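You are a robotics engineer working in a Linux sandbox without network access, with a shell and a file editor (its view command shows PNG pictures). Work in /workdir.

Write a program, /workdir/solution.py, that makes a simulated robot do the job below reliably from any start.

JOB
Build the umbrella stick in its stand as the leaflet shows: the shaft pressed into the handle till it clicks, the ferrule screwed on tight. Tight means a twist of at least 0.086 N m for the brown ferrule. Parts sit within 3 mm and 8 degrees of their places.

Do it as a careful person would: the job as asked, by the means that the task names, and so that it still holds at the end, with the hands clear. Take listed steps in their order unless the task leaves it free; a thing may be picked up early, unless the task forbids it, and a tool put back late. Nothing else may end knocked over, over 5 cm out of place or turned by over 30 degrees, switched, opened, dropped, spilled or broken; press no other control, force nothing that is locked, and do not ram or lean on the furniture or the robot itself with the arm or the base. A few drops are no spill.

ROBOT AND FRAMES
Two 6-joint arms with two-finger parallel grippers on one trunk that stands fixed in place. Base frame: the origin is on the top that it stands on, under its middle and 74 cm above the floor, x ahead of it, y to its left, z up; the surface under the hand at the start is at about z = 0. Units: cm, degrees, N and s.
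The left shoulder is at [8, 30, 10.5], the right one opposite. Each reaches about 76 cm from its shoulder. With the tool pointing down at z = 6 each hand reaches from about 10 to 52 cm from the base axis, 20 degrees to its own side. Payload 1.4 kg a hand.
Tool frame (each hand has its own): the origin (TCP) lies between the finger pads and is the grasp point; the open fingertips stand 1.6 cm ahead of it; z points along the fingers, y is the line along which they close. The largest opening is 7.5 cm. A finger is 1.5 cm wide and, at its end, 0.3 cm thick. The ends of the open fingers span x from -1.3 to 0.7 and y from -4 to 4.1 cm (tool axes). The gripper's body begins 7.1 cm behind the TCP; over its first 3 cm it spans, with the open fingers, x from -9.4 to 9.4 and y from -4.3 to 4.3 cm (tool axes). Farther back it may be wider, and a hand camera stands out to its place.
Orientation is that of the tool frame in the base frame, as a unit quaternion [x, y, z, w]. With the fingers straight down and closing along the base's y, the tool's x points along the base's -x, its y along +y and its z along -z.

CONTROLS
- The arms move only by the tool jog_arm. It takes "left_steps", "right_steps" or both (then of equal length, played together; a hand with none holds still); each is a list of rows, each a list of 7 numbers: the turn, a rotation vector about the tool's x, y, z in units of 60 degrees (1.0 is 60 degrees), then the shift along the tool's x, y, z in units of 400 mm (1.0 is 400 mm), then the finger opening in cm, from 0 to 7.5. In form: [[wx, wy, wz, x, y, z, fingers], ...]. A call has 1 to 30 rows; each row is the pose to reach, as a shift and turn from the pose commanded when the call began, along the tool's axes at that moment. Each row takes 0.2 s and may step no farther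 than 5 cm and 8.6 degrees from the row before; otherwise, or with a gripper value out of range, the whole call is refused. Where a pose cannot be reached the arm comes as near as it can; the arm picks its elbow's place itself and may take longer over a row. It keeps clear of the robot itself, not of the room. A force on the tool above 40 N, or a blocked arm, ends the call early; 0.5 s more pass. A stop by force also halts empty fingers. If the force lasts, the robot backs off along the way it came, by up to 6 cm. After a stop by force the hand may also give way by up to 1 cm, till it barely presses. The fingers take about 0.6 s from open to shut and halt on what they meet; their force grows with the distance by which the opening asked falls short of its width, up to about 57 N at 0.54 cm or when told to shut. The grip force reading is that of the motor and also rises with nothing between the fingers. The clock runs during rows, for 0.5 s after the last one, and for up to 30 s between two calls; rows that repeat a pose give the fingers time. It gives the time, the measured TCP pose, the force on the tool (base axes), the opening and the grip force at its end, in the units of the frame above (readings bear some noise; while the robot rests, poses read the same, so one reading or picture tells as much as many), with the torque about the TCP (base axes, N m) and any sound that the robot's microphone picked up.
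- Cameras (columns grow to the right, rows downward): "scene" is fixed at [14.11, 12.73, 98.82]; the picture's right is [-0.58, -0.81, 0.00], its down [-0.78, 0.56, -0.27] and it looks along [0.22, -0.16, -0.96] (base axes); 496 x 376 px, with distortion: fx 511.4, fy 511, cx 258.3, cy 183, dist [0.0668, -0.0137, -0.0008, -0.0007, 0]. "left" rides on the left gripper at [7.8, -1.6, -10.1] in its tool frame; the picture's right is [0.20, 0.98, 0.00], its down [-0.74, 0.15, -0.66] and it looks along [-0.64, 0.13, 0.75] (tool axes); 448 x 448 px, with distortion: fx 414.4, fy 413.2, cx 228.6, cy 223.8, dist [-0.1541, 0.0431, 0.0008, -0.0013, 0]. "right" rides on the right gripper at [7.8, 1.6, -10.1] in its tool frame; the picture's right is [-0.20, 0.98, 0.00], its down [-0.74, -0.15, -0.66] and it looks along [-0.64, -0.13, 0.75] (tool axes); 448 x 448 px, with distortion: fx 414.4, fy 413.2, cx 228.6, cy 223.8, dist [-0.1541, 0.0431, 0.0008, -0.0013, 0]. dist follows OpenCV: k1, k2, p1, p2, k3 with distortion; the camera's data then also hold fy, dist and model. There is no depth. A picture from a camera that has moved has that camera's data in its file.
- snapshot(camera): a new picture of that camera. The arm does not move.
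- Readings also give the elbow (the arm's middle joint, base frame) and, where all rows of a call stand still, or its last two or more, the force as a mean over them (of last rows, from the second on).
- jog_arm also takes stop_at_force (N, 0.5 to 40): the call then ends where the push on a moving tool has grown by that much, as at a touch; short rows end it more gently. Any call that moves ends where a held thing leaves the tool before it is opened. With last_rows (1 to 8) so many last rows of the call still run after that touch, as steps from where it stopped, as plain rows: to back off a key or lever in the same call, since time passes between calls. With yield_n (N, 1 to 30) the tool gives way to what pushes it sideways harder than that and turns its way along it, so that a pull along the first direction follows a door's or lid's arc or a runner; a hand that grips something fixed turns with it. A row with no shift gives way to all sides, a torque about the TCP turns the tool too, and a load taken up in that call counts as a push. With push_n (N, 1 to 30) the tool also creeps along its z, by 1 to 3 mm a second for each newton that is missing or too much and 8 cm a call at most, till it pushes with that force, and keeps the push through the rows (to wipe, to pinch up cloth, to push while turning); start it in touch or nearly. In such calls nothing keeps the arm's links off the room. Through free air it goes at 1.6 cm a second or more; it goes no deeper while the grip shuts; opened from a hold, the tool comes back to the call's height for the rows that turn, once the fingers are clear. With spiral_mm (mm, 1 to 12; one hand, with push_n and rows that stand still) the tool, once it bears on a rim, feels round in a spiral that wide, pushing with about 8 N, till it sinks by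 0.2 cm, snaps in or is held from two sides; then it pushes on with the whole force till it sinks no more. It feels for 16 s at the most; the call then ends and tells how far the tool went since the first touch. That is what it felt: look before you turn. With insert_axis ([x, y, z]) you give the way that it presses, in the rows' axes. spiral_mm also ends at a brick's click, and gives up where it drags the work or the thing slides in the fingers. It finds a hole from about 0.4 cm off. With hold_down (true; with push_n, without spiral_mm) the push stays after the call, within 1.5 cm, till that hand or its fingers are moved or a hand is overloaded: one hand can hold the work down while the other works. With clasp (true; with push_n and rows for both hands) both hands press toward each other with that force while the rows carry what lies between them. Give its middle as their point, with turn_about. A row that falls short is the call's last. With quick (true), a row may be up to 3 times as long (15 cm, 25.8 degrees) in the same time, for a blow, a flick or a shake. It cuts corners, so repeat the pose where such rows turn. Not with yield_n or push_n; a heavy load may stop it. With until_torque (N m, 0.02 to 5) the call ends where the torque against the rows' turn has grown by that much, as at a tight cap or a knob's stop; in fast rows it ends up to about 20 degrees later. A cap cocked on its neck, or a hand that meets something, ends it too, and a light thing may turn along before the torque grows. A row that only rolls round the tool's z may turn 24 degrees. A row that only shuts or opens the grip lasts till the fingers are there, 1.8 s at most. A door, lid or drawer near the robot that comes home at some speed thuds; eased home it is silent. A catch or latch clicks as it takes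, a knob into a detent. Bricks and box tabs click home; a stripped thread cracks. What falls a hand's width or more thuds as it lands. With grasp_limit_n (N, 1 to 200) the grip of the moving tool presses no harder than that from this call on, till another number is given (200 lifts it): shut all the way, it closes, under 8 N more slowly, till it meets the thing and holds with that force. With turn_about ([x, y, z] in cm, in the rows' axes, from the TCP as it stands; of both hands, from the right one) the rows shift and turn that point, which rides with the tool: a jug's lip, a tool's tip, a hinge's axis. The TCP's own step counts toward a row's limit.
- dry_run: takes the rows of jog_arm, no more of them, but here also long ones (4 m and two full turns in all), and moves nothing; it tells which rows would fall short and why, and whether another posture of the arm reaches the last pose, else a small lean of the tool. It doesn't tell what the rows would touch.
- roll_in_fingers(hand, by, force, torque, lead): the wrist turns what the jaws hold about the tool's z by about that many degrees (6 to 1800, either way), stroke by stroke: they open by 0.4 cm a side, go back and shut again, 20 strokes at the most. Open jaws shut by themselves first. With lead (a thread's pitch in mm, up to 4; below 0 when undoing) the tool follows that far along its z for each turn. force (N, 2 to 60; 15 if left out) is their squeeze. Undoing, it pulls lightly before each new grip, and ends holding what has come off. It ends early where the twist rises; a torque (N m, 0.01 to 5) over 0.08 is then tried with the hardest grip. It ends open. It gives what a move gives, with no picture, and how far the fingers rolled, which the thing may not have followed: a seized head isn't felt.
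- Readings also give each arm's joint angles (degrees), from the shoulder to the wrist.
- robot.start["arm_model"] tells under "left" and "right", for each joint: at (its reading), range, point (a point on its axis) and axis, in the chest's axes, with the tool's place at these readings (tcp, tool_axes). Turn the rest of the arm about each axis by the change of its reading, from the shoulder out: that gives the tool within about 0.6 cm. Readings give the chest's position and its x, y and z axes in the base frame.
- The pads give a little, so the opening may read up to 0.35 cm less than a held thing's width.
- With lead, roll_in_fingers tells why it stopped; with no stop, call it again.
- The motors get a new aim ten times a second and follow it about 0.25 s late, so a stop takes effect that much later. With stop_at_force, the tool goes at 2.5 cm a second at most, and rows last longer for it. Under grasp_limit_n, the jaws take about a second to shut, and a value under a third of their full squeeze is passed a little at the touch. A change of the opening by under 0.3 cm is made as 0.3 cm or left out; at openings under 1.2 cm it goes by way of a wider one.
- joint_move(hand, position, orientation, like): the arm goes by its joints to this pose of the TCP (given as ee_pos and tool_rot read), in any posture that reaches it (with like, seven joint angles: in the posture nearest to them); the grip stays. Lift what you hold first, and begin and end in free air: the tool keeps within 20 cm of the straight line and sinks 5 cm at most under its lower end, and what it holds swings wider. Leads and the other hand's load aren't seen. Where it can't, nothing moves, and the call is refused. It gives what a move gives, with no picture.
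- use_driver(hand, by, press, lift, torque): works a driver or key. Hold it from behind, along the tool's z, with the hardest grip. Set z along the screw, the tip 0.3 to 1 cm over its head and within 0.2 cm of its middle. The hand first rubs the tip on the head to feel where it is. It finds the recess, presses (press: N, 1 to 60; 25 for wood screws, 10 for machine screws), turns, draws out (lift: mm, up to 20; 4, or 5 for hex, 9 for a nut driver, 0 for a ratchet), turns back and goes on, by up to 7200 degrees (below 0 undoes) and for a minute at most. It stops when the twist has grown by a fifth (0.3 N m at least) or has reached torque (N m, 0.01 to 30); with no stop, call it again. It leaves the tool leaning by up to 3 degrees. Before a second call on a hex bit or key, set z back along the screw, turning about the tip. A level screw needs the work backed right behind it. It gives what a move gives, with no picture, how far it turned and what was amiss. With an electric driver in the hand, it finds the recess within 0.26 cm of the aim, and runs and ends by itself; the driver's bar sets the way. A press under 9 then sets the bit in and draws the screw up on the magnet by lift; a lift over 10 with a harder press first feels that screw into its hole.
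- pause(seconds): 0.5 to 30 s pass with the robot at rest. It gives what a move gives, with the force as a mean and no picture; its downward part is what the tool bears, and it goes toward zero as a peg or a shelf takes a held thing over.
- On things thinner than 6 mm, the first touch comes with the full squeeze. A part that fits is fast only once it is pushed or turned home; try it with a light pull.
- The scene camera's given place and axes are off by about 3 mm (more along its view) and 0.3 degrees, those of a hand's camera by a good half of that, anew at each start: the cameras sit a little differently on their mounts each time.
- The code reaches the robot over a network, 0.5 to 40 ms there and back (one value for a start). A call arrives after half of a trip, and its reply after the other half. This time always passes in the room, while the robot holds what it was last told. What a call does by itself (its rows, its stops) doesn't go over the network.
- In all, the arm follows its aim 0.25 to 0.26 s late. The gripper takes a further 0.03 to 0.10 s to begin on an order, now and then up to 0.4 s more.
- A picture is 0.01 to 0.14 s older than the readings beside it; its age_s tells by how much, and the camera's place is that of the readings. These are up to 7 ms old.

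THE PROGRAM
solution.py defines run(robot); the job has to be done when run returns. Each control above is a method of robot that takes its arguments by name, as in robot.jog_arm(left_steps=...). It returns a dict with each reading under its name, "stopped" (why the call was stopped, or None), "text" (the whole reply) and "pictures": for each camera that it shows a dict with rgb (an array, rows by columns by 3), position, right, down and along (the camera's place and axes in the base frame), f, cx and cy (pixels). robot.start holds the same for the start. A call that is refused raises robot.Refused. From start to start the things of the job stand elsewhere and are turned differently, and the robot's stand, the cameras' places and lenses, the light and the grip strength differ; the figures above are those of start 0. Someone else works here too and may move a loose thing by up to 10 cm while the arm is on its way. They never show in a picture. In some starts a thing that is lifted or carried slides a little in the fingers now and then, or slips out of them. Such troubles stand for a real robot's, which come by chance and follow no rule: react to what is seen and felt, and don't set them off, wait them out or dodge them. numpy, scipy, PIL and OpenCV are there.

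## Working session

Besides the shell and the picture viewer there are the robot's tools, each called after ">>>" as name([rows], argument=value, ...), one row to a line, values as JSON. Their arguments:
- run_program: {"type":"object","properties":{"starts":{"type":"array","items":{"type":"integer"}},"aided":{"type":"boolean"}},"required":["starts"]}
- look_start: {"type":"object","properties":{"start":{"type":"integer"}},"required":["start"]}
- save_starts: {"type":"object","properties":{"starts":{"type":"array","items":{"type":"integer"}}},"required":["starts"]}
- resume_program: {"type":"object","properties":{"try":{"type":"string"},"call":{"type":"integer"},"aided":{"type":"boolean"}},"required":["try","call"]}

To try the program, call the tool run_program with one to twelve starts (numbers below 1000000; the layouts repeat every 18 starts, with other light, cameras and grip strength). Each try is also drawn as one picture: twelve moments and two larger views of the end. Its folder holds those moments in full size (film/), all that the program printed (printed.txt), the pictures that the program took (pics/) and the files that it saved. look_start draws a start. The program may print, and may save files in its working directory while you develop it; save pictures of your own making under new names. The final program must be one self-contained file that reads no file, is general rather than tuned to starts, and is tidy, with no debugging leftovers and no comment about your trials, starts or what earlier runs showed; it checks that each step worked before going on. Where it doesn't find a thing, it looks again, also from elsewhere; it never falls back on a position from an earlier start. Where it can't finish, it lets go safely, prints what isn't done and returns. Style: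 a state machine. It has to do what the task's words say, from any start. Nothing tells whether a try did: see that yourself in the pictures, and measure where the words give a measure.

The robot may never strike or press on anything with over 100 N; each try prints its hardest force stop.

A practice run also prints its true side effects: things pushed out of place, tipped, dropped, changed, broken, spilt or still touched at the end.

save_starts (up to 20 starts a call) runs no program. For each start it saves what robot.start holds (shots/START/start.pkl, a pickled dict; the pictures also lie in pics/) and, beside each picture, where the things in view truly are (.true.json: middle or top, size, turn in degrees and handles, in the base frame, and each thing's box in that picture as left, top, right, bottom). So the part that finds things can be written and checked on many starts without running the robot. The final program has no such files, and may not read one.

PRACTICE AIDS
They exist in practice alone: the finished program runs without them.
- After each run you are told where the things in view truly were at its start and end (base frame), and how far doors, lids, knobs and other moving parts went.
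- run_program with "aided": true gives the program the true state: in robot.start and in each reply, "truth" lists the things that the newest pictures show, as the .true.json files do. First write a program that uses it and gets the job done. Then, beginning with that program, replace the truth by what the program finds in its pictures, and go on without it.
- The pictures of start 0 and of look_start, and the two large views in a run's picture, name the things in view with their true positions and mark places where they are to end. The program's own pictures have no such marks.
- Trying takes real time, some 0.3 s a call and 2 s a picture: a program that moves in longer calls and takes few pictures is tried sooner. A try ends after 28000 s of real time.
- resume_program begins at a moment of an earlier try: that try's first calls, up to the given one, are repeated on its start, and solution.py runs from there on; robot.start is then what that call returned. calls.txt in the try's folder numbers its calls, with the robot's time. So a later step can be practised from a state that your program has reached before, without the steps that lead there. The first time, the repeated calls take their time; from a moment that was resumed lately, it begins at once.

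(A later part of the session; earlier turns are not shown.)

```bash
cd /workdir; cat src/g_bench.py src/h_plan.py
```

```text
# ------------------------------------------------------------------------ what lies on the table

PEGS = np.array([(x, y, 0.9) for x in (-6.5, 0, 6.5) for y in (-3, 3)])
DISCS = ("washer", "rosette", "cap")
SEARCH_ORDER = ("handle", "rosette", "washer", "cup", "ferrule", "cap", "runner", "notch", "sleeve", "spring")
PARKING = [(22, 44, 26, -42, 30), (34, -8, 27, 40, 45)]     # x, y toward its own side, z, azimuth inward, lean


def footprint(thing):
    """The upright obstacles that cover a thing."""
    place, points = thing.place, carry(thing.place, thing.shape.points)
    top = points[:, 2].max()
    if thing.name == "stand":
        return [prism(place, (4.2, 5.0), top=0.9), prism(place, (2.34, 2.34), top=top)]
    if thing.name == "board":
        return [prism(place, (10, 6.25), top=top)] + [prism(pose(p), radius=0.4, top=2.2) for p in carry(place, PEGS)]
    centre, size, yaw = cv2.minAreaRect(points[:, :2].astype(np.float32))
    radius = min(size) / 2 * (1.0 if place[2, 2] > 0.7 and thing.name != "handle" else 0.4)
    return [prism(pose([*centre, 0], spin(2, yaw)), np.array(size) / 2 - radius, radius, top)]


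def middle_of(thing):
    return carry(thing.place, thing.shape.middle)


class Bench:
    """The things on the table, and the looking that keeps this knowledge fresh."""

    def __init__(self, rig):
        self.rig = rig
        self.things, self.views, self.scenes = {}, [], []
        self.clutter = np.zeros((0, 3))

    def note(self, key, thing):
        self.things[key] = thing
        self.rig.obstacles[key] = footprint(thing)

    def forget(self, key):
        self.things.pop(key, None), self.rig.obstacles.pop(key, None)

    @property
    def boards(self):
        return [thing for thing in self.things.values() if thing.name == "board"]

    def support(self, name, point):
        """The height at which a thing rests at a point of the table."""
        for fixture in self.things.values():
            local = carry(inverse(fixture.place), point)[:2]
            if fixture.name == "stand" and np.all(abs(local) < (4.2, 5.0)):
                return 0.8
            if fixture.name == "board" and np.all(abs(local) < (10, 6.25)):
                return 1.9 if name in DISCS and norm(PEGS[:, :2] - local, axis=1).min() < 1.3 else 0.9
        return 0.0

    def screens(self, name, point):
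        """The known things that may hide part of something at a point."""
        return [thing for key, thing in self.things.items()
                if key != name and thing.name != "board" and norm((thing.place[:3, 3] - point)[:2]) < 9]

    def open_table(self, points, margin=0.0):
        """Which points lie in front of the leaflet and beside the robot."""
        free = prism_distance(points * [1, 1, 0], self.rig.obstacles["robot"]).min(1) > margin
        if self.rig.wall is not None:
            local = carry(inverse(self.rig.wall[0]), points * [1, 1, 0])
            free &= (local[:, 2] > margin) | (abs(local[:, 0]) > self.rig.wall[1] - 2)
        return free

    # -- looking

    def park(self, arm, place=PARKING[0]):
        x, y, z, azimuth, lean = place
        side = arm.chain.side
        self.rig.travel(arm, arm.chain.motors(pose([x, -side * y, z], leaning(side * azimuth, lean))))

    def hidden(self, view, points):
        return np.any([shadowed(view, points, balls) for balls in view.balls], 0)

    def scene(self):
        view = self.rig.snapshot()
        view.balls = [self.covering(arm) for arm in self.rig.arms]
        return view

    def covering(self, arm):
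        centres, radii = arm.balls(arm.q)
        return np.vstack([centres[0], arm.chain.base + np.outer([-8, -3, 3], UP)]), np.r_[radii + 0.5, 4.5, 5, 6]

    def overview(self):
        """Scene pictures that together show the whole table; what was seen before no longer counts."""
        for arm in self.rig.arms:
            self.park(arm)
        self.views, self.scenes = [], [self.scene()]
        grid = np.mgrid[10:50:2, -26:35:2, 0:1].reshape(3, -1).T
        for arm, balls in zip(self.rig.arms, self.scenes[0].balls):
            if shadowed(self.scenes[0], grid, balls).mean() > 0.05:
                self.park(arm, PARKING[1])
                self.scenes.append(self.scene())
                self.park(arm)

    def vantage(self, arm, point, bearing, lean, distance, partner=None, screens=(), margin=2.0):
        """Motor angles that give a camera a free sight of a point, near a wished bearing, lean and distance."""
        options = np.mgrid[-90:91:15, 0:61:12, 0:10:3, -18:10:9].reshape(4, -1).T
        costs = np.sum(((options - (0, lean, 0, -9)) / (25, 20, 4, 14)) ** 2, 1)
        quads = [carry(thing.place, thing.shape.quads) for thing in screens]
        for (swerve, tilt, extra, dip), cost in zip(options[np.argsort(costs)], np.sort(costs)[:700]):
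            camera = pose(rotation=leaning(bearing + swerve, tilt)) @ arm.mount
            eye = point - (distance + extra) * camera[:3, :3] @ spin(0, -dip)[:, 2]
            goal = arm.chain.motors(pose(eye - camera[:3, 3], leaning(bearing + swerve, tilt)), 3.0)
            if (goal is not None and self.rig.clearance(arm, goal, 4.0, partner=partner) > margin
                    and not (quads and blocked(eye, point[None], np.concatenate(quads))[0])):
                return cost, goal
        return np.inf, None

    def sightings(self, point, count=3):
        """The stored hand pictures that show a point best, from different sides."""
        ring = point + circle(1.5, 0, 6)
        views = [view for view in self.views if norm(view.eye - point) < 38 and view.eye[2] > 0.4 * norm(view.eye - point)
                 and in_sight(view, ring).all()]
        chosen = []
        for view in sorted(views, key=lambda view: norm(view.eye - point)):
            if all(angle_between(view.eye - point, other.eye - point) > 18 for other in chosen):
                chosen.append(view)
        return chosen[:count]

    def look(self, point, distance=22.0, arms=None):
        """Takes one more hand picture of a point, from a new side."""
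        taken = [heading(point - view.eye) for view in self.views
                 if view in self.sightings(point, 9) or norm(view.project(point) - view.centre) < 150 > 4 * norm(view.eye - point)]
        options = []
        for arm in arms or self.rig.arms:
            radial = heading(point - arm.chain.base)
            for bearing in radial + np.array([0, -50, 50]):
                if all(abs(wrap(bearing - other)) > 30 for other in taken):
                    cost, goal = self.vantage(arm, point, bearing, 5, distance, self.parked(self.rig.other(arm)))
                    options.append((cost + (2 if self.is_parked(arm) else 0) + abs(bearing - radial) / 50, goal, arm))
        cost, goal, arm = min(options, key=lambda option: option[0], default=(0, None, None))
        if goal is not None:
            self.park(self.rig.other(arm))
            self.rig.travel(arm, goal)
            self.views.append(self.rig.snapshot(arm))
        return goal is not None

    def parked(self, arm):
        x, y, z, azimuth, lean = PARKING[0]
        return arm.chain.motors(pose([x, -arm.chain.side * y, z], leaning(arm.chain.side * azimuth, lean)))

    def is_parked(self, arm):
        return abs(arm.q - self.parked(arm)).max() < 4

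    # -- finding

    def find_fixtures(self):
        """Finds the stand and the two peg boards in the scene pictures."""
        self.rig.tints["scene"] = table_tint(self.scenes)
        for view in self.scenes:
            view.tint = self.rig.tints["scene"]
        for key, name in (("stand", "stand"), ("board 1", "board"), ("board 2", "board")):
            def allowed(points):
                apart = [norm(points[:, :2] - thing.place[:2, 3], axis=1) > 9 for thing in self.things.values()]
                return np.all([points[:, 0] < 48, abs(points[:, 1]) < 32, *apart], 0)

            options = [(score, thing, view) for view in self.scenes
                       for score, thing in hunt(view, name, allowed, lambda *_: 0.0, True, 3)]
            score, thing, view = max(options, key=lambda option: option[0], default=(0, None, None))
            self.rig.log("fixture", key, round(score, 2), thing and thing.place[:3, 3])  #DBG
            if score < 0.15:
                raise Trouble(f"the {name} is not to be seen")
            fit([view], {thing: [1, 1, 1e-3, 1e-3, 1e-3, 5]})
            self.note(key, thing)

    def calibrate(self):
        """Learns where the hands and cameras truly are. The shaft may stand anywhere on a board meanwhile."""
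        rig, fixtures = self.rig, list(self.things.values())
        rig.obstacles["shaft"] = [prism(board.place, (6.5, 3), 1.0, 18.6) for board in self.boards]
        for arm in rig.arms:
            self.park(rig.other(arm))
            self.views += calibration_tour(rig, arm)
            for fixture in fixtures:
                point = middle_of(fixture)
                goal = self.vantage(arm, point, heading(point - arm.chain.base), 5, 25)[1]
                if goal is not None:
                    rig.travel(arm, goal)
                    self.views.append(rig.snapshot(arm))
        spots = adjust_arms(rig.arms, self.views, match_views(self.views))
        for arm in rig.arms:
            own = [view for view in self.views if view.arm is arm]
            rig.tints[arm.hand] = table_tint(own) * [1, 1, 0]
            for view in own:
                view.tint = rig.tints[arm.hand]
        change = level_arms(rig.arms, self.views, fixtures)
        rig.log("calibrated", len(self.views), len(spots), [arm.chain.offset for arm in rig.arms], turn_of(change[:3, :3]), [f.place[:2, 3] for f in fixtures])  #DBG
        rig.wall = find_leaflet(carry(change, spots), rig.random)
        for key, fixture in list(self.things.items()):
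            self.note(key, fixture)
        view, given = self.scenes[0], self.scenes[0].pose
        fit([view], {view: [0.5, 0.5, 0.5, 0.4, 0.4, 1.5], **{Thing(f.name, f.place): 1e-3 for f in fixtures}},
            spreads=(6, 4, 3, 2, 1.4, 1))
        rig.scene_error = view.pose @ inverse(given) @ rig.scene_error
        for other in self.scenes:
            other.pose = view.pose

    def find_holder(self):
        """Finds the peg that holds the shaft."""
        options = []
        for point in np.vstack([carry(board.place, PEGS) for board in self.boards]):
            holder, shaft = Thing("holder", pose(point)), Thing("shaft", pose(point))
            views = [view for view in self.views + self.scenes if norm(view.eye - point) < 48 or not view.arm]
            options.append((locate(views, holder, (0.3, 0.3, 0.1))[0] * locate(views, shaft, (0.3, 0.3, 0), [holder])[0], point))
        self.rig.log("holder", np.sqrt(sorted(o[0] for o in options)[::-1][:4]))  #DBG
        for _, point in sorted(options, key=lambda option: -option[0])[:4]:
            holder, shaft = Thing("holder", pose(point)), Thing("shaft", pose(point))
            while len(self.sightings(point + 3 * UP)) < 2 and self.look(point + 3 * UP, 24):
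                pass
            views = self.sightings(point + 3 * UP)
            score = locate(views, holder, (0.4, 0.4, 0.2))[0] * locate(views, shaft, (0.4, 0.4, 0), [holder])[0]
            self.rig.log("holder", point, len(views), np.sqrt(score).round(2), holder.place[:3, 3] - point, shaft.place[:3, 3] - point)  #DBG
            if score > 0.2 ** 2:
                self.note("holder", Thing("holder", pose(point))), self.note("shaft", shaft)
                return
        raise Trouble("the shaft is not to be seen")

    def hints(self, name, pictures):
        """Places where pictures hint at a part, the likeliest first."""
        claimed = [p for key, thing in self.things.items() if key != name and thing.name != "board"
                   for p in footprint(thing)[-1:]]
        found = []
        for view in pictures:
            def allowed(points):
                free = self.open_table(points) & (prism_distance(points * [1, 1, 0], claimed).min(1) > 0.2)
                return free & (in_sight(view, points) if view.arm else ~self.hidden(view, points))

            found += hunt(view, name, allowed, self.support, count=3 if view.arm else 7)
        distinct = []
        for score, thing in sorted(found, key=lambda option: -option[0]):
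            if score > 0.12 and all(norm(middle_of(thing) - point) > 2 for _, point in distinct):
                distinct.append((score, middle_of(thing)))
        return distinct

    def verify(self, name, point, eager):
        """How well a part at a point explains the hand pictures; if eager, takes those that are missing."""
        for _ in range(3):
            if len(self.sightings(point)) >= 2 or not eager or not self.look(point):
                break
        views = self.sightings(point)
        if not views:
            return 0.0, None
        score, thing = examine(views, name, point, self.support, self.screens(name, point))
        self.rig.log("  verify", name, point, len(views), round(score, 2), middle_of(thing), thing.place[:3, 2])  #DBG
        return score, thing

    def find(self, name, pictures):
        """Looks for a part wherever some pictures hint at it, and notes it if it is there."""
        hints, best, where = self.hints(name, pictures)[:7], 0.0, None
        self.rig.log("hints", name, [(round(float(s), 2), p[:2].round(0)) for s, p in hints])  #DBG
        for likelihood, point in hints:
            if likelihood < 0.9 * best * hints[0][0]:
                break
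            score, thing = self.verify(name, point, best < SURE)
            if score > best:
                best, where = score, thing
        if where is not None and len(self.sightings(middle_of(where))) < 2:
            best, where = self.verify(name, middle_of(where), True)
        if best > 0.35:
            self.note(name, where)
        return best > 0.35

    def find_clutter(self):
        """Notes whatever else the scene pictures show on the table as low obstacles."""
        (x0, y0), (x1, y1) = WORK_AREA
        grid = np.mgrid[x0:x1:1.5, y0:y1:1.5, 1:2].reshape(3, -1).T
        known = [p for thing in self.things.values() for p in footprint(thing)]
        grid = grid[self.open_table(grid, 1.0) & (prism_distance(grid * [1, 1, 0], known).min(1) > 1.5)]
        taken = np.zeros(len(grid), bool)
        for view in self.scenes:
            pixels, mask = view.project(grid), np.ones((view.height, view.width), np.uint8)
            for thing in self.things.values():
                cv2.fillConvexPoly(mask, cv2.convexHull(view.project(carry(thing.place, thing.shape.points)).astype(np.int32)), 0)
            wood = sample(cv2.blur(layers(view, "table")[..., 3], (3, 3)), pixels)
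            taken |= (wood < 0.35) & (sample(cv2.erode(mask, np.ones((7, 7))), pixels) > 0) & view.inside(pixels) & ~self.hidden(view, grid)
        self.clutter = grid[taken & (prism_distance(grid * [1, 1, 0], self.rig.obstacles["robot"]).min(1) > 3)]

    def mind_clutter(self, point):
        near = self.clutter[norm(self.clutter - point, axis=1) < 16]
        self.rig.obstacles["clutter"] = [prism(pose(cell), radius=1.3, top=2.8) for cell in near]


# ------------------------------------------------------------------------------ planning grasps

TIP = np.array([0.15, 0.0, 1.6])        # the middle of the fingers' end edge, in the tool frame
SHAFT_FOOT, SHOULDER_HEIGHT, TIP_HEIGHT = 3.4, 16.8, 20.9

# Height of the fingertips on the part, its width there, the squeeze (N), and the height of its seat in the stand.
Part = collections.namedtuple("Part", "grip width squeeze seat")
PARTS = {"handle": Part(3.6, 3.0, 25, 0.8), "shaft": Part(4.8, 0.77, 200, SHAFT_FOOT), "cup": Part(0.8, 3.8, 8, 6.4),
         "spring": Part(1.2, 1.2, 8, 6.67), "runner": Part(3.2, 2.26, 15, 9.27), "sleeve": Part(1.0, 1.38, 15, 13.67),
         "notch": Part(0.65, 2.36, 15, 16.8), "washer": Part(-0.25, 2.8, 7, 18.1), "rosette": Part(-0.25, 3.72, 7, 18.4),
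         "cap": Part(-0.25, 3.2, 8, 18.7), "ferrule": Part(0.9, 1.6, 12, 19.5)}
REVERSIBLE = ("spring", "sleeve", "washer", "rosette")
Grasp = collections.namedtuple("Grasp", "arm hold opening hover")


def hold_on(name, azimuth, lean, depth=0.0):
    """A tool pose in a part's own frame."""
    rotation, beyond = leaning(azimuth, lean), 0.7 if name == "shaft" else 0.25
    return pose(spin(2, azimuth) @ (beyond, 0, PARTS[name].grip) - rotation @ (TIP - depth * UP), rotation)


def lean_of(tool):
    """The fingers' lean from straight down, below zero when the camera's side is up."""
    return deg(np.arctan2(-tool[2, 0], -tool[2, 2]))


def azimuth_of(tool):
    return heading(np.cross(tool[:3, 1], UP))


def squared_up(thing):
    """Turns a part's frame within its symmetry, so that its y axis is as level as can be and it points upward."""
    place = thing.place
    if thing.name in REVERSIBLE and place[2, 2] < -0.3:
        place = place @ pose(2 * thing.shape.middle, spin(0, 180))
    yaw = heading(place[2, :2]) if place[2, 2] < 0.995 else 0.0
    return place @ pose(rotation=spin(2, 90 * round(yaw / 90) if thing.name == "handle" else yaw))


class Planner:
    """Chooses how to take a part so that it can be brought to its place."""

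    def __init__(self, rig, bench):
        self.rig, self.bench = rig, bench

    def reaches(self, arm, tools, opening, skip=()):
        """The arm's gaps at some tool poses with the other arm parked, or None if one is out of reach."""
        motors = [arm.chain.motors(tool, 2.5) for tool in tools]
        if any(q is None for q in motors):
            return None
        partner = self.bench.parked(self.rig.other(arm))
        gaps = [self.rig.gaps(arm, q, skip, opening, False, partner) for q in motors]
        return np.min(gaps, (1, 2))

    def stance(self, arm, name, hold, heights):
        """The part's upright pose over the stand, at height zero, in which an arm brings it there best."""
        stand = self.bench.things["stand"].place
        radial = heading(stand[:3, 3] - arm.chain.base) - azimuth_of(hold)
        yaws = radial + np.array([0, 12, -12, 25, -25, 40, -40])
        if name == "handle":
            yaws = sorted(heading(stand[:3, 0]) + np.arange(4) * 90, key=lambda yaw: abs(wrap(yaw - radial)))[:2]
        for yaw in yaws:
            place = pose(stand[:3, 3], spin(2, yaw))
            gaps = self.reaches(arm, [moved(place, UP * z) @ hold for z in heights], PARTS[name].width + 1,
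                                ("stick", "stand", name))
            if gaps is not None and gaps.min() > 0.6:
                return place
        return None

    def heights(self, name):
        """The lowest and the highest that a part's foot has to get over the stand."""
        seat = PARTS[name].seat
        return (seat, seat + 6.5) if name in ("handle", "shaft") else (max(seat, 10.0), TIP_HEIGHT + 2.5)

    def holds(self, thing, direct):
        """Ways to take a part, each with a cost: direct ones suit its way onto the stick, the others only lift it."""
        name, place = thing.name, squared_up(thing)
        lying = bool(place[2, 2] < 0.5)
        frames = [place] + [place @ pose(2 * thing.shape.middle, spin(0, 180))] * (lying and name in REVERSIBLE)
        azimuths = range(0, 360, 90 if name == "handle" or lying else 12)
        leans = {57: 0, 60: 0.5, 54: 0.5} if name == "shaft" else {38: 0, 32: 0.6, 44: 0.6}
        if lying:
            leans = {60: 0, 56: 0.3, 64: 0.6}
        if not direct:
            leans = {90: 0, 75: 0.3, 105: 0.3} if lying else {15: 0, 0: 0.5, 30: 0.3, -15: 1}
        for frame, azimuth, lean, depth in itertools.product(frames, azimuths, leans, (0.3, 0, -0.2) if lying else (0, -0.25)):
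            hold = hold_on(name, azimuth, lean, depth)
            tool = frame @ hold
            if -36 < lean_of(tool) < 62 and abs(tool[2, 1]) < 0.3:
                yield leans[lean] + 4 * abs(tool[2, 1]) - 3 * depth, frame, hold

    def grasp(self, thing, direct=True):
        """The best grasp of a part and its gap to its neighbours, or None. Sets the part's frame to suit."""
        name, options = thing.name, []
        self.bench.mind_clutter(middle_of(thing))
        for (cost, frame, hold), arm in itertools.product(self.holds(thing, direct), self.rig.arms):
            tool = frame @ hold
            q = arm.chain.motors(tool, 4.0)
            if q is not None:
                options.append((cost + (q[5] / 70) ** 2 + 8 / arm.chain.room(q), arm, frame, hold))
        best, fits = None, {}
        for cost, arm, frame, hold in sorted(options, key=lambda option: option[0]):
            if best is not None and cost > best[0]:
                break
            tool, skip = frame @ hold, (name, "holder") if name == "shaft" else (name,)
            rise = -5.5 * tool[:3, 2] + UP if name == "shaft" and frame[2, 2] > 0.5 else 4.5 * UP - 2 * tool[:3, 2]
            for spare in (1.7, 1.0):
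                opening = PARTS[name].width + spare
                gaps = self.reaches(arm, [moved(tool, rise * s) for s in (0, 0.18, 0.55, 1)] + [moved(tool, 5.5 * UP)], opening, skip)
                if gaps is None or gaps.min() < 0.1:
                    continue
                key = arm.hand, round(lean_of(hold))
                if direct and key not in fits:
                    fits[key] = self.stance(arm, name, hold, self.heights(name)) is not None
                total = cost + 5 * max(0, 1.0 - gaps[1:].min()) + 6 * max(0, 0.25 - gaps[0]) + 1.7 - spare
                if fits.get(key, True) and (best is None or total < best[0]):
                    best = total, frame, Grasp(arm, hold, opening, rise), gaps[1:].min()
        if best is None:
            return None, 0.0
        thing.place = best[1]
        return best[2], best[3]

    def free_spots(self, name):
        """Places on the bare table with room all round, the roomiest first."""
        grid = np.mgrid[16:47:2, -20:31:2, 0:1].reshape(3, -1).T.astype(float)
        grid = grid[self.bench.open_table(grid, 5.0)]
        others = [p for key, group in self.rig.obstacles.items() if key not in (name, "clutter") for p in group]
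        others += [prism(pose(cell), radius=1.3, top=3) for cell in self.bench.clutter]
        room = np.minimum(prism_distance(grid, others).min(1), norm(grid - self.bench.things["stand"].place[:3, 3], axis=1) - 6)
        order = np.argsort(0.03 * norm(grid - (28, 0, 0), axis=1) - np.minimum(room, 6))
        return grid[order][room[order] > 2.5]
```

```bash
cd /workdir; cat src/i_job.py src/y_debug.py dev/build.py
```

```text
# ---------------------------------------------------------------------------------- the job

State = enum.Enum("State", "WAKE CALIBRATE SURVEY NEXT FIND PICK SET_ASIDE SEAT INSERT PRESS THREAD SCREW CHECK RECOVER FINISH")
MOUNTING = {"handle": State.SEAT, "shaft": State.INSERT, "ferrule": State.SCREW}
IN_HAND = np.array([0.12, 0.05, 0.12, 1.0, 2.5, 1.0])


class Job:
    """The state machine. Each state is the method of its name and returns the state that follows."""

    def __init__(self, robot):
        self.rig = Rig(robot)
        self.bench = Bench(self.rig)
        self.planner = Planner(self.rig, self.bench)
        self.todo, self.name = list(PARTS), None
        self.arm, self.direct = None, True
        self.target = None
        self.troubles = collections.Counter()

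    def work(self, state=State.WAKE):
        while state is not None:
            self.rig.log("==", state.name, self.name)  #DBG
            self.rig.tag = f"{state.name} {self.name}"  #DBG
            if hasattr(self.rig, "calls"): _checkpoint(self, state)  #DBG
            if STOP_AFTER and STOP_AFTER == (state.name, self.name): return  #DBG
            try:
                state = getattr(self, state.name.lower())()
            except Trouble as trouble:
                self.rig.log("TROUBLE", trouble)  #DBG
                print(f"{self.name or 'Survey'}: {trouble}.")
                self.troubles[self.name] += 1
                state = State.RECOVER if state is not State.FINISH else None

    # -- getting to know the table

    def wake(self):
        """Lifts both hands straight up, clear of anything that may stand near them, and finds the stand."""
        for arm in self.rig.arms:
            x, y, z = arm.tool[:3, 3]
            if z < 20:
                self.rig.follow(arm, [arm.chain.motors(pose([x, y, h], leaning(0, np.interp(h, [13, 16, 25], [0, 14, 40]))), -3)
                                      for h in np.linspace(z + 1, 25, 12)], 1.5)
                self.rig.regain(arm)
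        self.rig.obstacles["shaft"] = [prism(pose([35, 0, 0]), (20, 34), top=18.6)]
        self.bench.things.clear()
        self.bench.overview()
        self.bench.find_fixtures()
        return State.CALIBRATE

    def calibrate(self):
        self.bench.calibrate()
        self.bench.find_holder()
        for name in SEARCH_ORDER:
            self.bench.find(name, self.bench.scenes)
        self.bench.find_clutter()
        return State.NEXT

    def next(self):
        if not self.todo:
            return State.FINISH
        self.name, self.direct = self.todo[0], True
        return State.PICK if self.name in self.bench.things else State.FIND

    def find(self):
        self.bench.forget(self.name)
        self.bench.overview()
        if not self.bench.find(self.name, self.bench.scenes):
            raise Trouble("it is not to be seen")
        return State.PICK

    # -- taking a part

    def glance(self, arm, thing, reach):
        """Corrects a resting part's bearing from one picture. Returns whether it still lies where it was seen."""
        view, screens = self.rig.snapshot(arm), self.bench.screens(thing.name, middle_of(thing))
        before, camera = thing.place, view.pose
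        score = locate([view], thing, (reach, reach, reach), screens)[0]
        fit([view], {thing: [1e-3, 1e-3, 1e-3, 1, 1, 3], view: [1e-3, 1e-3, 1e-3, 0.4, 0.4, 0.4]}, screens)
        shift = carry(camera @ inverse(view.pose), middle_of(thing)) - carry(before, thing.shape.middle)
        shift -= unit(middle_of(thing) - view.eye) * (shift @ unit(middle_of(thing) - view.eye))
        self.rig.log("glance", _record("glance", [view], [thing]), round(score, 2), shift, turn_of(thing.place[:3, :3] @ before[:3, :3].T), _truth(self.rig, thing.name))  #DBG
        thing.place = moved(thing.place, carry(before, thing.shape.middle) + shift - middle_of(thing))
        return score > 0.25 and norm(shift) < reach

    def pick(self):
        rig, name = self.rig, self.name
        thing, part = self.bench.things[name], PARTS[name]
        grasp, room = self.planner.grasp(thing, self.direct)
        if grasp is None and self.direct:
            self.direct = False
            grasp, room = self.planner.grasp(thing, False)
        if grasp is None:
            raise Trouble("no hand can get at it")
        arm = self.arm = grasp.arm
        rig.log("grasp", arm.hand, self.direct, "lean %.0f world %.0f az %.0f room %.2f open %.1f" % (lean_of(grasp.hold), lean_of(thing.place @ grasp.hold), azimuth_of(thing.place @ grasp.hold), room, grasp.opening), thing.place[:3, 3])  #DBG
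        self.bench.park(rig.other(arm))
        arm.grip = OPEN
        rig.travel(arm, arm.chain.motors(moved(thing.place @ grasp.hold, grasp.hover), 0.5))
        if not self.glance(arm, thing, 0.6):
            return State.FIND
        arm.grip = grasp.opening
        rig.slide(arm, moved(thing.place @ grasp.hold, 0.4 * grasp.hover), 0.8)
        if not self.glance(arm, thing, 0.5):
            return State.FIND
        rig.slide(arm, thing.place @ grasp.hold, 0.5)
        rig.settle(arm, thing.place @ grasp.hold, TIP, (0.12, 0.1, 1.5, 2.0), tries=5)
        rig.set_grip(arm, 0.0, grasp_limit_n=part.squeeze)
        rig.set_grip(arm, 0.0)
        rig.log("gripped", arm.opening, STATES[-1][1][arm.hand][4])  #DBG
        held = Thing(name, inverse(arm.tool) @ thing.place, arm)
        axis = held.place[:3, 2] * [1, 0, 1]
        held.place = moved(held.place, rotation=swing(held.place[:3, 2], axis), about=carry(held.place, UP * part.grip))
        held.place[1, 3] = 0
        if abs(arm.opening - part.width + 0.1) > 0.5:
            raise Trouble("the fingers did not close on it")
        arm.load = held
        self.bench.forget(name)
        rig.slide(arm, moved(arm.tool, 5.0 * UP), 0.6)
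        view = rig.snapshot(arm)
        before = held.place  #DBG
        score = locate([view], Thing(name, held.place, arm), (0.4, 0.2, 0.4))[0]
        rig.log("lifted", _record("lifted", [view], [held]), arm.opening, round(score, 2), held.place[:3, 3] - before[:3, 3], turn_of(held.place[:3, :3] @ before[:3, :3].T), _truth(rig, name))  #DBG
        self.check_hold()
        return MOUNTING.get(name, State.THREAD) if self.direct else State.SET_ASIDE

    def check_hold(self):
        if self.arm.opening < PARTS[self.name].width - 0.55:
            self.arm.load = None
            raise Trouble("it slipped out of the fingers")

    # -- bringing a part to the stand

    def mate(self, height, course=UP, level=None):
        """The tool pose that has the held part in line with the target, its foot at a height.

        With a course, it stands off the line by what the course makes up on its way down to a level.
        """
        held, target = self.arm.load, self.target.place
        now = (self.arm.tool @ held.place)[:3, :3]
        rotation = swing(now[:, 2], target[:3, 2]) @ now
        if self.name == "handle":
            rotation = spin(2, wrap(heading(target[:3, 0]) - heading(rotation[:, 0]), 90)) @ rotation
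        level = height if level is None else level
        point = target[:3, 3] + target[:3, 2] * (level - target[2, 3]) / target[2, 2] + course / course[2] * (height - level)
        return pose(point, rotation) @ inverse(held.place)

    def foot(self):
        return (self.arm.tool @ self.arm.load.place)[:3, 3]

    def bring(self, level):
        """Carries the part over the stand, and sets the other hand's camera to watch it meet its target at a level."""
        rig, arm = self.rig, self.arm
        hold = inverse(arm.load.place)
        stance = self.planner.stance(arm, self.name, hold, self.planner.heights(self.name))
        if stance is None:
            raise Trouble("it sits in the fingers so that it cannot be brought to the stand")
        rig.travel(arm, arm.chain.motors(moved(stance, UP * (level + 2.5)) @ hold))
        self.check_hold()
        helper, working = rig.other(arm), arm.chain.motors(moved(stance, UP * level) @ hold)
        bearing = azimuth_of(stance @ hold) - 90 * arm.chain.side
        point = stance[:3, 3] + UP * (level + 0.5)
        helper.grip = OPEN
        rig.travel(helper, self.bench.vantage(helper, point, bearing, 50 if level > 10 else 38, 20, working)[1])
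        rig.slide(arm, self.mate(level + 0.8), 0.6)

    def measure(self, reach=0.0):
        """Finds the held part and its target in both hands' pictures."""
        rig, held, target = self.rig, self.arm.load, self.target
        views = [rig.snapshot(self.arm), rig.snapshot(rig.other(self.arm))]
        before = held.place, target.place  #DBG
        if reach:
            locate(views, held, (0.45, 0.15, 0.45), [target])
            locate(views, target, (reach, reach, 0.15), [held])
        support = fit(views, {held: IN_HAND, target: [0.15, 0.15, 0.1, 0.5, 0.5, 1.0], views[1]: 2 * VIEW_DOUBT})
        rig.log("measure", _record("measure", views, [held, target]), "held", held.place[:3, 3] - before[0][:3, 3], turn_of(held.place[:3, :3] @ before[0][:3, :3].T).round(1), "target", target.place[:3, 3] - before[1][:3, 3], target.place[:2, 2] * 57.3, np.array([v[0] for v in support.values()]).round(1),  #DBG
                "rel", carry(inverse(target.place), self.foot()), "tilt %.1f" % angle_between((self.arm.tool @ held.place)[:3, 2], target.place[:3, 2]), _truth(rig, held.name))  #DBG

    def course(self):
        """The direction in which the held part's foot sinks when only the shoulder moves."""
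        return self.arm.chain.twists(self.arm.links, self.foot())[:3, 1]

    def line_up(self, level, play, tilt, reach, gap=0.3):
        """Brings the foot to just over a level, so that sinking by the shoulder alone takes it into its target."""
        arm = self.arm
        for attempt in range(5):
            self.measure(reach if attempt == 0 else 0.0)
            foot, goal = arm.load.place[:3, 3], self.mate(level() + gap, self.course(), level())
            within = np.array([play, 0.6 * gap, tilt, 1.5 if self.name == "handle" else 10])
            if self.rig.settle(arm, goal, foot, within * (1.3 + 0.15 * attempt), self.course(), 0) <= 1:
                return
            self.rig.settle(arm, goal, foot, within, self.course(), 8)

    def sink(self, depth):
        """Lowers the part by the shoulder alone. Returns how far the other joints gave way."""
        arm, start, q, course = self.arm, self.foot()[2], self.arm.q, self.course()
        aims = np.tile(arm.q + arm.rest, (6, 1))
        aims[:, 1] = arm.q[1] + arm.lag[1, 1] - depth / course[2] * np.array([0.3, 0.55, 0.8, 1, 1, 1])
        self.rig.send(arm, aims)
        self.rig.log("sank", (start - self.foot()[2]).round(2), "of", depth, "dq", arm.q - q, arm.force)  #DBG
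        return self.foot()[2] - start - course[2] * (arm.q[1] - q[1])

    def let_go(self, spare=1.4):
        """Opens the fingers and backs away from the stand."""
        rig, arm = self.rig, self.arm
        rig.set_grip(arm, min(OPEN, PARTS[self.name].width + spare))
        arm.load = None
        back = -unit(np.cross(arm.tool[:3, 1], UP))
        rig.slide(arm, moved(arm.tool, 5 * back + 0.5 * UP), 0.8)

    def seat(self):
        """Sets the handle into the stand's socket."""
        rig, arm, stand = self.rig, self.arm, self.bench.things["stand"]
        self.target = Thing("stand", stand.place)
        self.bring(3.25)
        self.line_up(lambda: self.target.place[2, 3] + 3.25, 0.08, 1.5, 0.45)
        self.sink(0.9)
        rig.slide(arm, self.mate(self.target.place[2, 3] + 0.7), 0.3, learn=False)
        self.measure()
        self.let_go()
        return State.CHECK

    def insert(self):
        """Stands the shaft in the handle's hole."""
        rig, arm = self.rig, self.arm
        self.target = Thing("handle", self.bench.things["stand"].place @ pose(0.8 * UP))
        self.bring(6.4)
        self.line_up(lambda: self.target.place[2, 3] + 5.6, 0.05, 1.2, 0.45, 0.45)
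        self.sink(1.3)
        self.measure()
        rig.slide(arm, self.mate(self.target.place[2, 3] + 3.3), 0.3, learn=False)
        self.measure()
        rig.set_grip(arm, 3.0)
        arm.load = None
        return State.PRESS

    def press(self):
        """Takes the shaft higher up with the hand nearly upright, and presses it straight down till it clicks."""
        rig, arm, helper = self.rig, self.arm, self.rig.other(self.arm)
        base = self.target.place[:3, 3]
        azimuth = heading(base - arm.chain.base)
        tools = [pose(base + UP * z - leaning(azimuth, lean) @ (0, 0, 0.3), leaning(azimuth, lean))
                 for z, lean in ((11.5, 55), (14.0, 40), (14.0, 28), (13.5, 15))]
        for tool in tools:
            rig.log("press pose", arm.chain.motors(tool), rig.clearance(arm, arm.chain.motors(tool)) if arm.chain.motors(tool) is not None else None)  #DBG
            rig.slide(arm, tool, 1.0)
        rig.settle(arm, tools[-1], within=(0.12, 0.3, 1.0, 3.0), tries=5)
        rig.snapshot(arm), rig.snapshot(helper)
        rig.set_grip(arm, 0.0, grasp_limit_n=200)
        rig.set_grip(arm, 0.0)
        rig.log("regripped", arm.opening, _truth(rig, "shaft"))  #DBG
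        q, start = arm.q, arm.tool
        per_newton = -deg(arm.chain.twists(arm.links, base + 5 * UP)[2]) / 100 / STIFFNESS
        rig.log("per newton", per_newton)  #DBG
        rig.heard = ""
        for force in range(6, 33, 3):
            aim = q + arm.rest + per_newton * force
            rig.send(arm, [(arm.aim + aim) / 2, aim, aim])
            rig.snapshot(helper)
            rig.log(force, "dq", arm.q - q, "moved", arm.tool[:3, 3] - start[:3, 3], arm.force, _truth(rig, "shaft"))  #DBG
            if "click" in rig.heard:
                break
        rig.send(arm, np.linspace(arm.aim, arm.q + arm.rest, 5)[1:])
        rig.set_grip(arm, 3.0)
        for tool in tools[-2:0:-1]:
            rig.slide(arm, tool, 1.0)
        self.let_go(2.2)
        return State.CHECK

    def thread(self):
        """Puts a ring over the shaft's tip and leads it down to its seat."""
        rig, arm, part = self.rig, self.arm, PARTS[self.name]
        self.target = Thing("shaft", self.bench.things["stand"].place @ pose(SHAFT_FOOT * UP))
        self.bring(TIP_HEIGHT)
        base = lambda: self.target.place[2, 3] - SHAFT_FOOT
        self.line_up(lambda: base() + TIP_HEIGHT, 0.05 if part.seat > 16 else 0.07, 1.5, 0.8)
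        self.sink(1.0)
        self.measure()
        lowest = max(part.seat + 0.8, TIP_HEIGHT - 9.6 - part.grip)
        if lowest < SHOULDER_HEIGHT:
            rig.slide(arm, self.mate(base() + SHOULDER_HEIGHT + 0.5), 0.4, learn=False)
            self.measure()
            self.sink(1.2)
            self.measure()
        rig.slide(arm, self.mate(base() + lowest), 0.5, learn=False)
        self.measure()
        self.let_go()
        return State.CHECK

    def screw(self):
        rig, arm = self.rig, self.arm
        self.target = Thing("shaft", self.bench.things["stand"].place @ pose(SHAFT_FOOT * UP))
        self.bring(TIP_HEIGHT)
        self.line_up(lambda: self.target.place[2, 3] - SHAFT_FOOT + TIP_HEIGHT, 0.05, 1.5, 0.8)
        self.sink(1.0)
        self.measure()
        return State.FINISH

    def set_aside(self):
        raise Trouble("not yet")

    def check(self):
        rig, stand = self.rig, self.bench.things["stand"]
        views = [rig.snapshot(arm) for arm in rig.arms]
        rig.log("check", views[0].index, _truth(rig, self.name))  #DBG
        self.todo.remove(self.name)
        rig.obstacles["stick"] = [p for name in PARTS if name not in self.todo
                                  for p in footprint(Thing(name, stand.place @ pose(UP * PARTS[name].seat)))]
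        return State.NEXT

    def recover(self):
        return None

    def finish(self):
        return None


def run(robot):
    # DBG-BEGIN
    try:
        if RESUME:
            job, state = _resume(robot, RESUME)
            return job.work(state)
        return Job(robot).work()
    finally:
        _dump(robot)
    # DBG-END
    Job(robot).work()


# DBG-BEGIN
np.set_printoptions(precision=2, suppress=True, linewidth=170)
LOG = open("log.txt", "w")
VIEWS, NUDGES, FITS, STATES, AIMS = [], [], [], [], {}
STD = ("t:", "left_", "right_", "chest", "left joints", "right joints")
def _log(self, *a):
    print(f"[{getattr(self, 'calls', 0)} {getattr(self, 'clock', 0):.0f}s]", *a, file=LOG, flush=True)
def _note(self, reply):
    self.calls = getattr(self, "calls", 0) + 1
    self.clock = reply.get("t", 0)
    self.truth = reply.get("truth", getattr(self, "truth", None))
    STATES.append((self.calls, {a.hand: (a.q.copy(), np.array(reply[a.hand + "_force"]), np.array(reply[a.hand + "_torque"]), a.opening, reply[a.hand + "_grip_force"]) for a in self.arms}))
    extra = [l for l in reply["text"].splitlines() if not l.startswith(STD)]
    if extra or reply["stopped"]:
        self.log("REPLY", reply["stopped"], extra)
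def _keep(self, view, picture):
    self.calls = getattr(self, "calls", 0) + 1
    view.index = len(VIEWS)
    VIEWS.append(dict(pic={k: v for k, v in picture.items() if k != "rgb"}, jpg=cv2.imencode(".png", view.rgb)[1], tint=view.tint, truth=getattr(self, "truth", None), hand=view.arm.hand if view.arm else None,
        pose=view.pose.copy(), tag=getattr(self, "tag", ""), call=self.calls,
        arms={a.hand: dict(q=a.q.copy(), slack=a.slack.copy(), opening=a.opening, offset=a.chain.offset.copy(), mount=a.mount, tool=a.tool,
                           load=a.load.name if a.load else None, in_hand=a.load.place.copy() if a.load else None) for a in self.arms}))
def _dump(robot, extra=None):
    pickle.dump((robot.start, VIEWS, dict(extra or {}, nudges=NUDGES, fits=FITS, states=STATES, aims=AIMS)), open("views.pkl", "wb"))
def _record(label, views, things):
    FITS.append((label, [(v.index, v.pose.copy(), {h: t.copy() for h, t in v.tools.items()}) for v in views],
                 [(t.name, t.place.copy(), t.holder.hand if t.holder else None) for t in things]))
    return len(FITS) - 1
Rig.log, Rig.note, Rig.keep = _log, _note, _keep
import sys, types, base64, zlib
def _module():
    m = types.ModuleType(__name__); m.__dict__.update(globals()); sys.modules[__name__] = m
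def _checkpoint(job, state):
    _module()
    rig, bench = job.rig, job.bench
    saved = rig.robot, bench.views, bench.scenes
    rig.robot, bench.views, bench.scenes = None, [], []
    open(f"ck_{rig.calls:04d}_{state.name}_{job.name}.pkl", "wb").write(pickle.dumps((job, state.name)))
    rig.robot, bench.views, bench.scenes = saved
def _resume(robot, blob):
    _module()
    job, state = pickle.loads(zlib.decompress(base64.b64decode(blob)))
    job.rig.robot = robot
    if AT:
        job.rig.calls = AT[0] - 1
        job.rig.take(robot.start if "left_ee_pos" in robot.start else robot.pause(seconds=0.5))
        for a in job.rig.arms: a.aim = np.array(AT[1].get(a.hand, a.aim))
        for n, p, h in AT[2]:
            if h: job.arm.load.place = np.array(p)
            else: job.target = Thing(n, np.array(p))
    return job, State[state]
def _truth(rig, name):
    full = dict(handle='square blue handle',cup='yellow tip cup',spring='buffer spring',runner='slim runner',sleeve='white stop sleeve',notch='top notch',washer='green felt washer',rosette='red rosette',cap='silver top cap',shaft='short shaft',ferrule='brown ferrule').get(name)
    return [(t["centre"], t["tilt"], t["yaw"]) for t in getattr(rig, "truth", None) or [] if t["name"] == full]
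RESUME = AT = None
STOP_AFTER = None
# DBG-END
"""build.py [final] [resume RUN PATTERN] [stop STATE NAME] [extra FILE]"""
import sys,glob,re,base64,zlib
a=sys.argv[1:];fs=sorted(glob.glob('/workdir/src/[a-x]_*.py'));s=''.join(open(f).read() for f in fs)
if 'final' in a:
    s=re.sub(r'[ ]*# DBG-BEGIN.*?# DBG-END\n','',s,flags=re.S);s=''.join(l for l in s.splitlines(True) if '#DBG' not in l)
else:
    s+=open('/workdir/src/y_debug.py').read()
    if 'resume' in a:
        i=a.index('resume');d=glob.glob(f'/workdir/runs/{a[i+1]}*')[0];f=sorted(glob.glob(f'{d}/ck_*{a[i+2]}*.pkl'))[0]
        s+='RESUME = %r\n'%base64.b64encode(zlib.compress(open(f,'rb').read())).decode();print(d.split('/')[-1],f.split('/')[-1])
    if 'at' in a:
        import pickle;call=int(a[a.index('at')+1]);X=pickle.load(open(d+'/views.pkl','rb'))[2];A={}
        for k in sorted(X['aims']):
            if k<=call: A[X['aims'][k][0]]=X['aims'][k][1].tolist()
        F=[f for f in X['fits'] if pickle.load(open(d+'/views.pkl','rb'))[1][f[1][-1][0]]['call']<=call][-1]
        s+='AT = %r\n'%((call,A,[(n,p.tolist(),h) for n,p,h in F[2]]),)
    if 'stop' in a: i=a.index('stop');s+='STOP_AFTER = (%r, %r)\n'%(a[i+1],a[i+2])
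    if 'extra' in a: s+=open(a[a.index('extra')+1]).read()
compile(s,'solution.py','exec');open('/workdir/solution.py','w').write(s)
```

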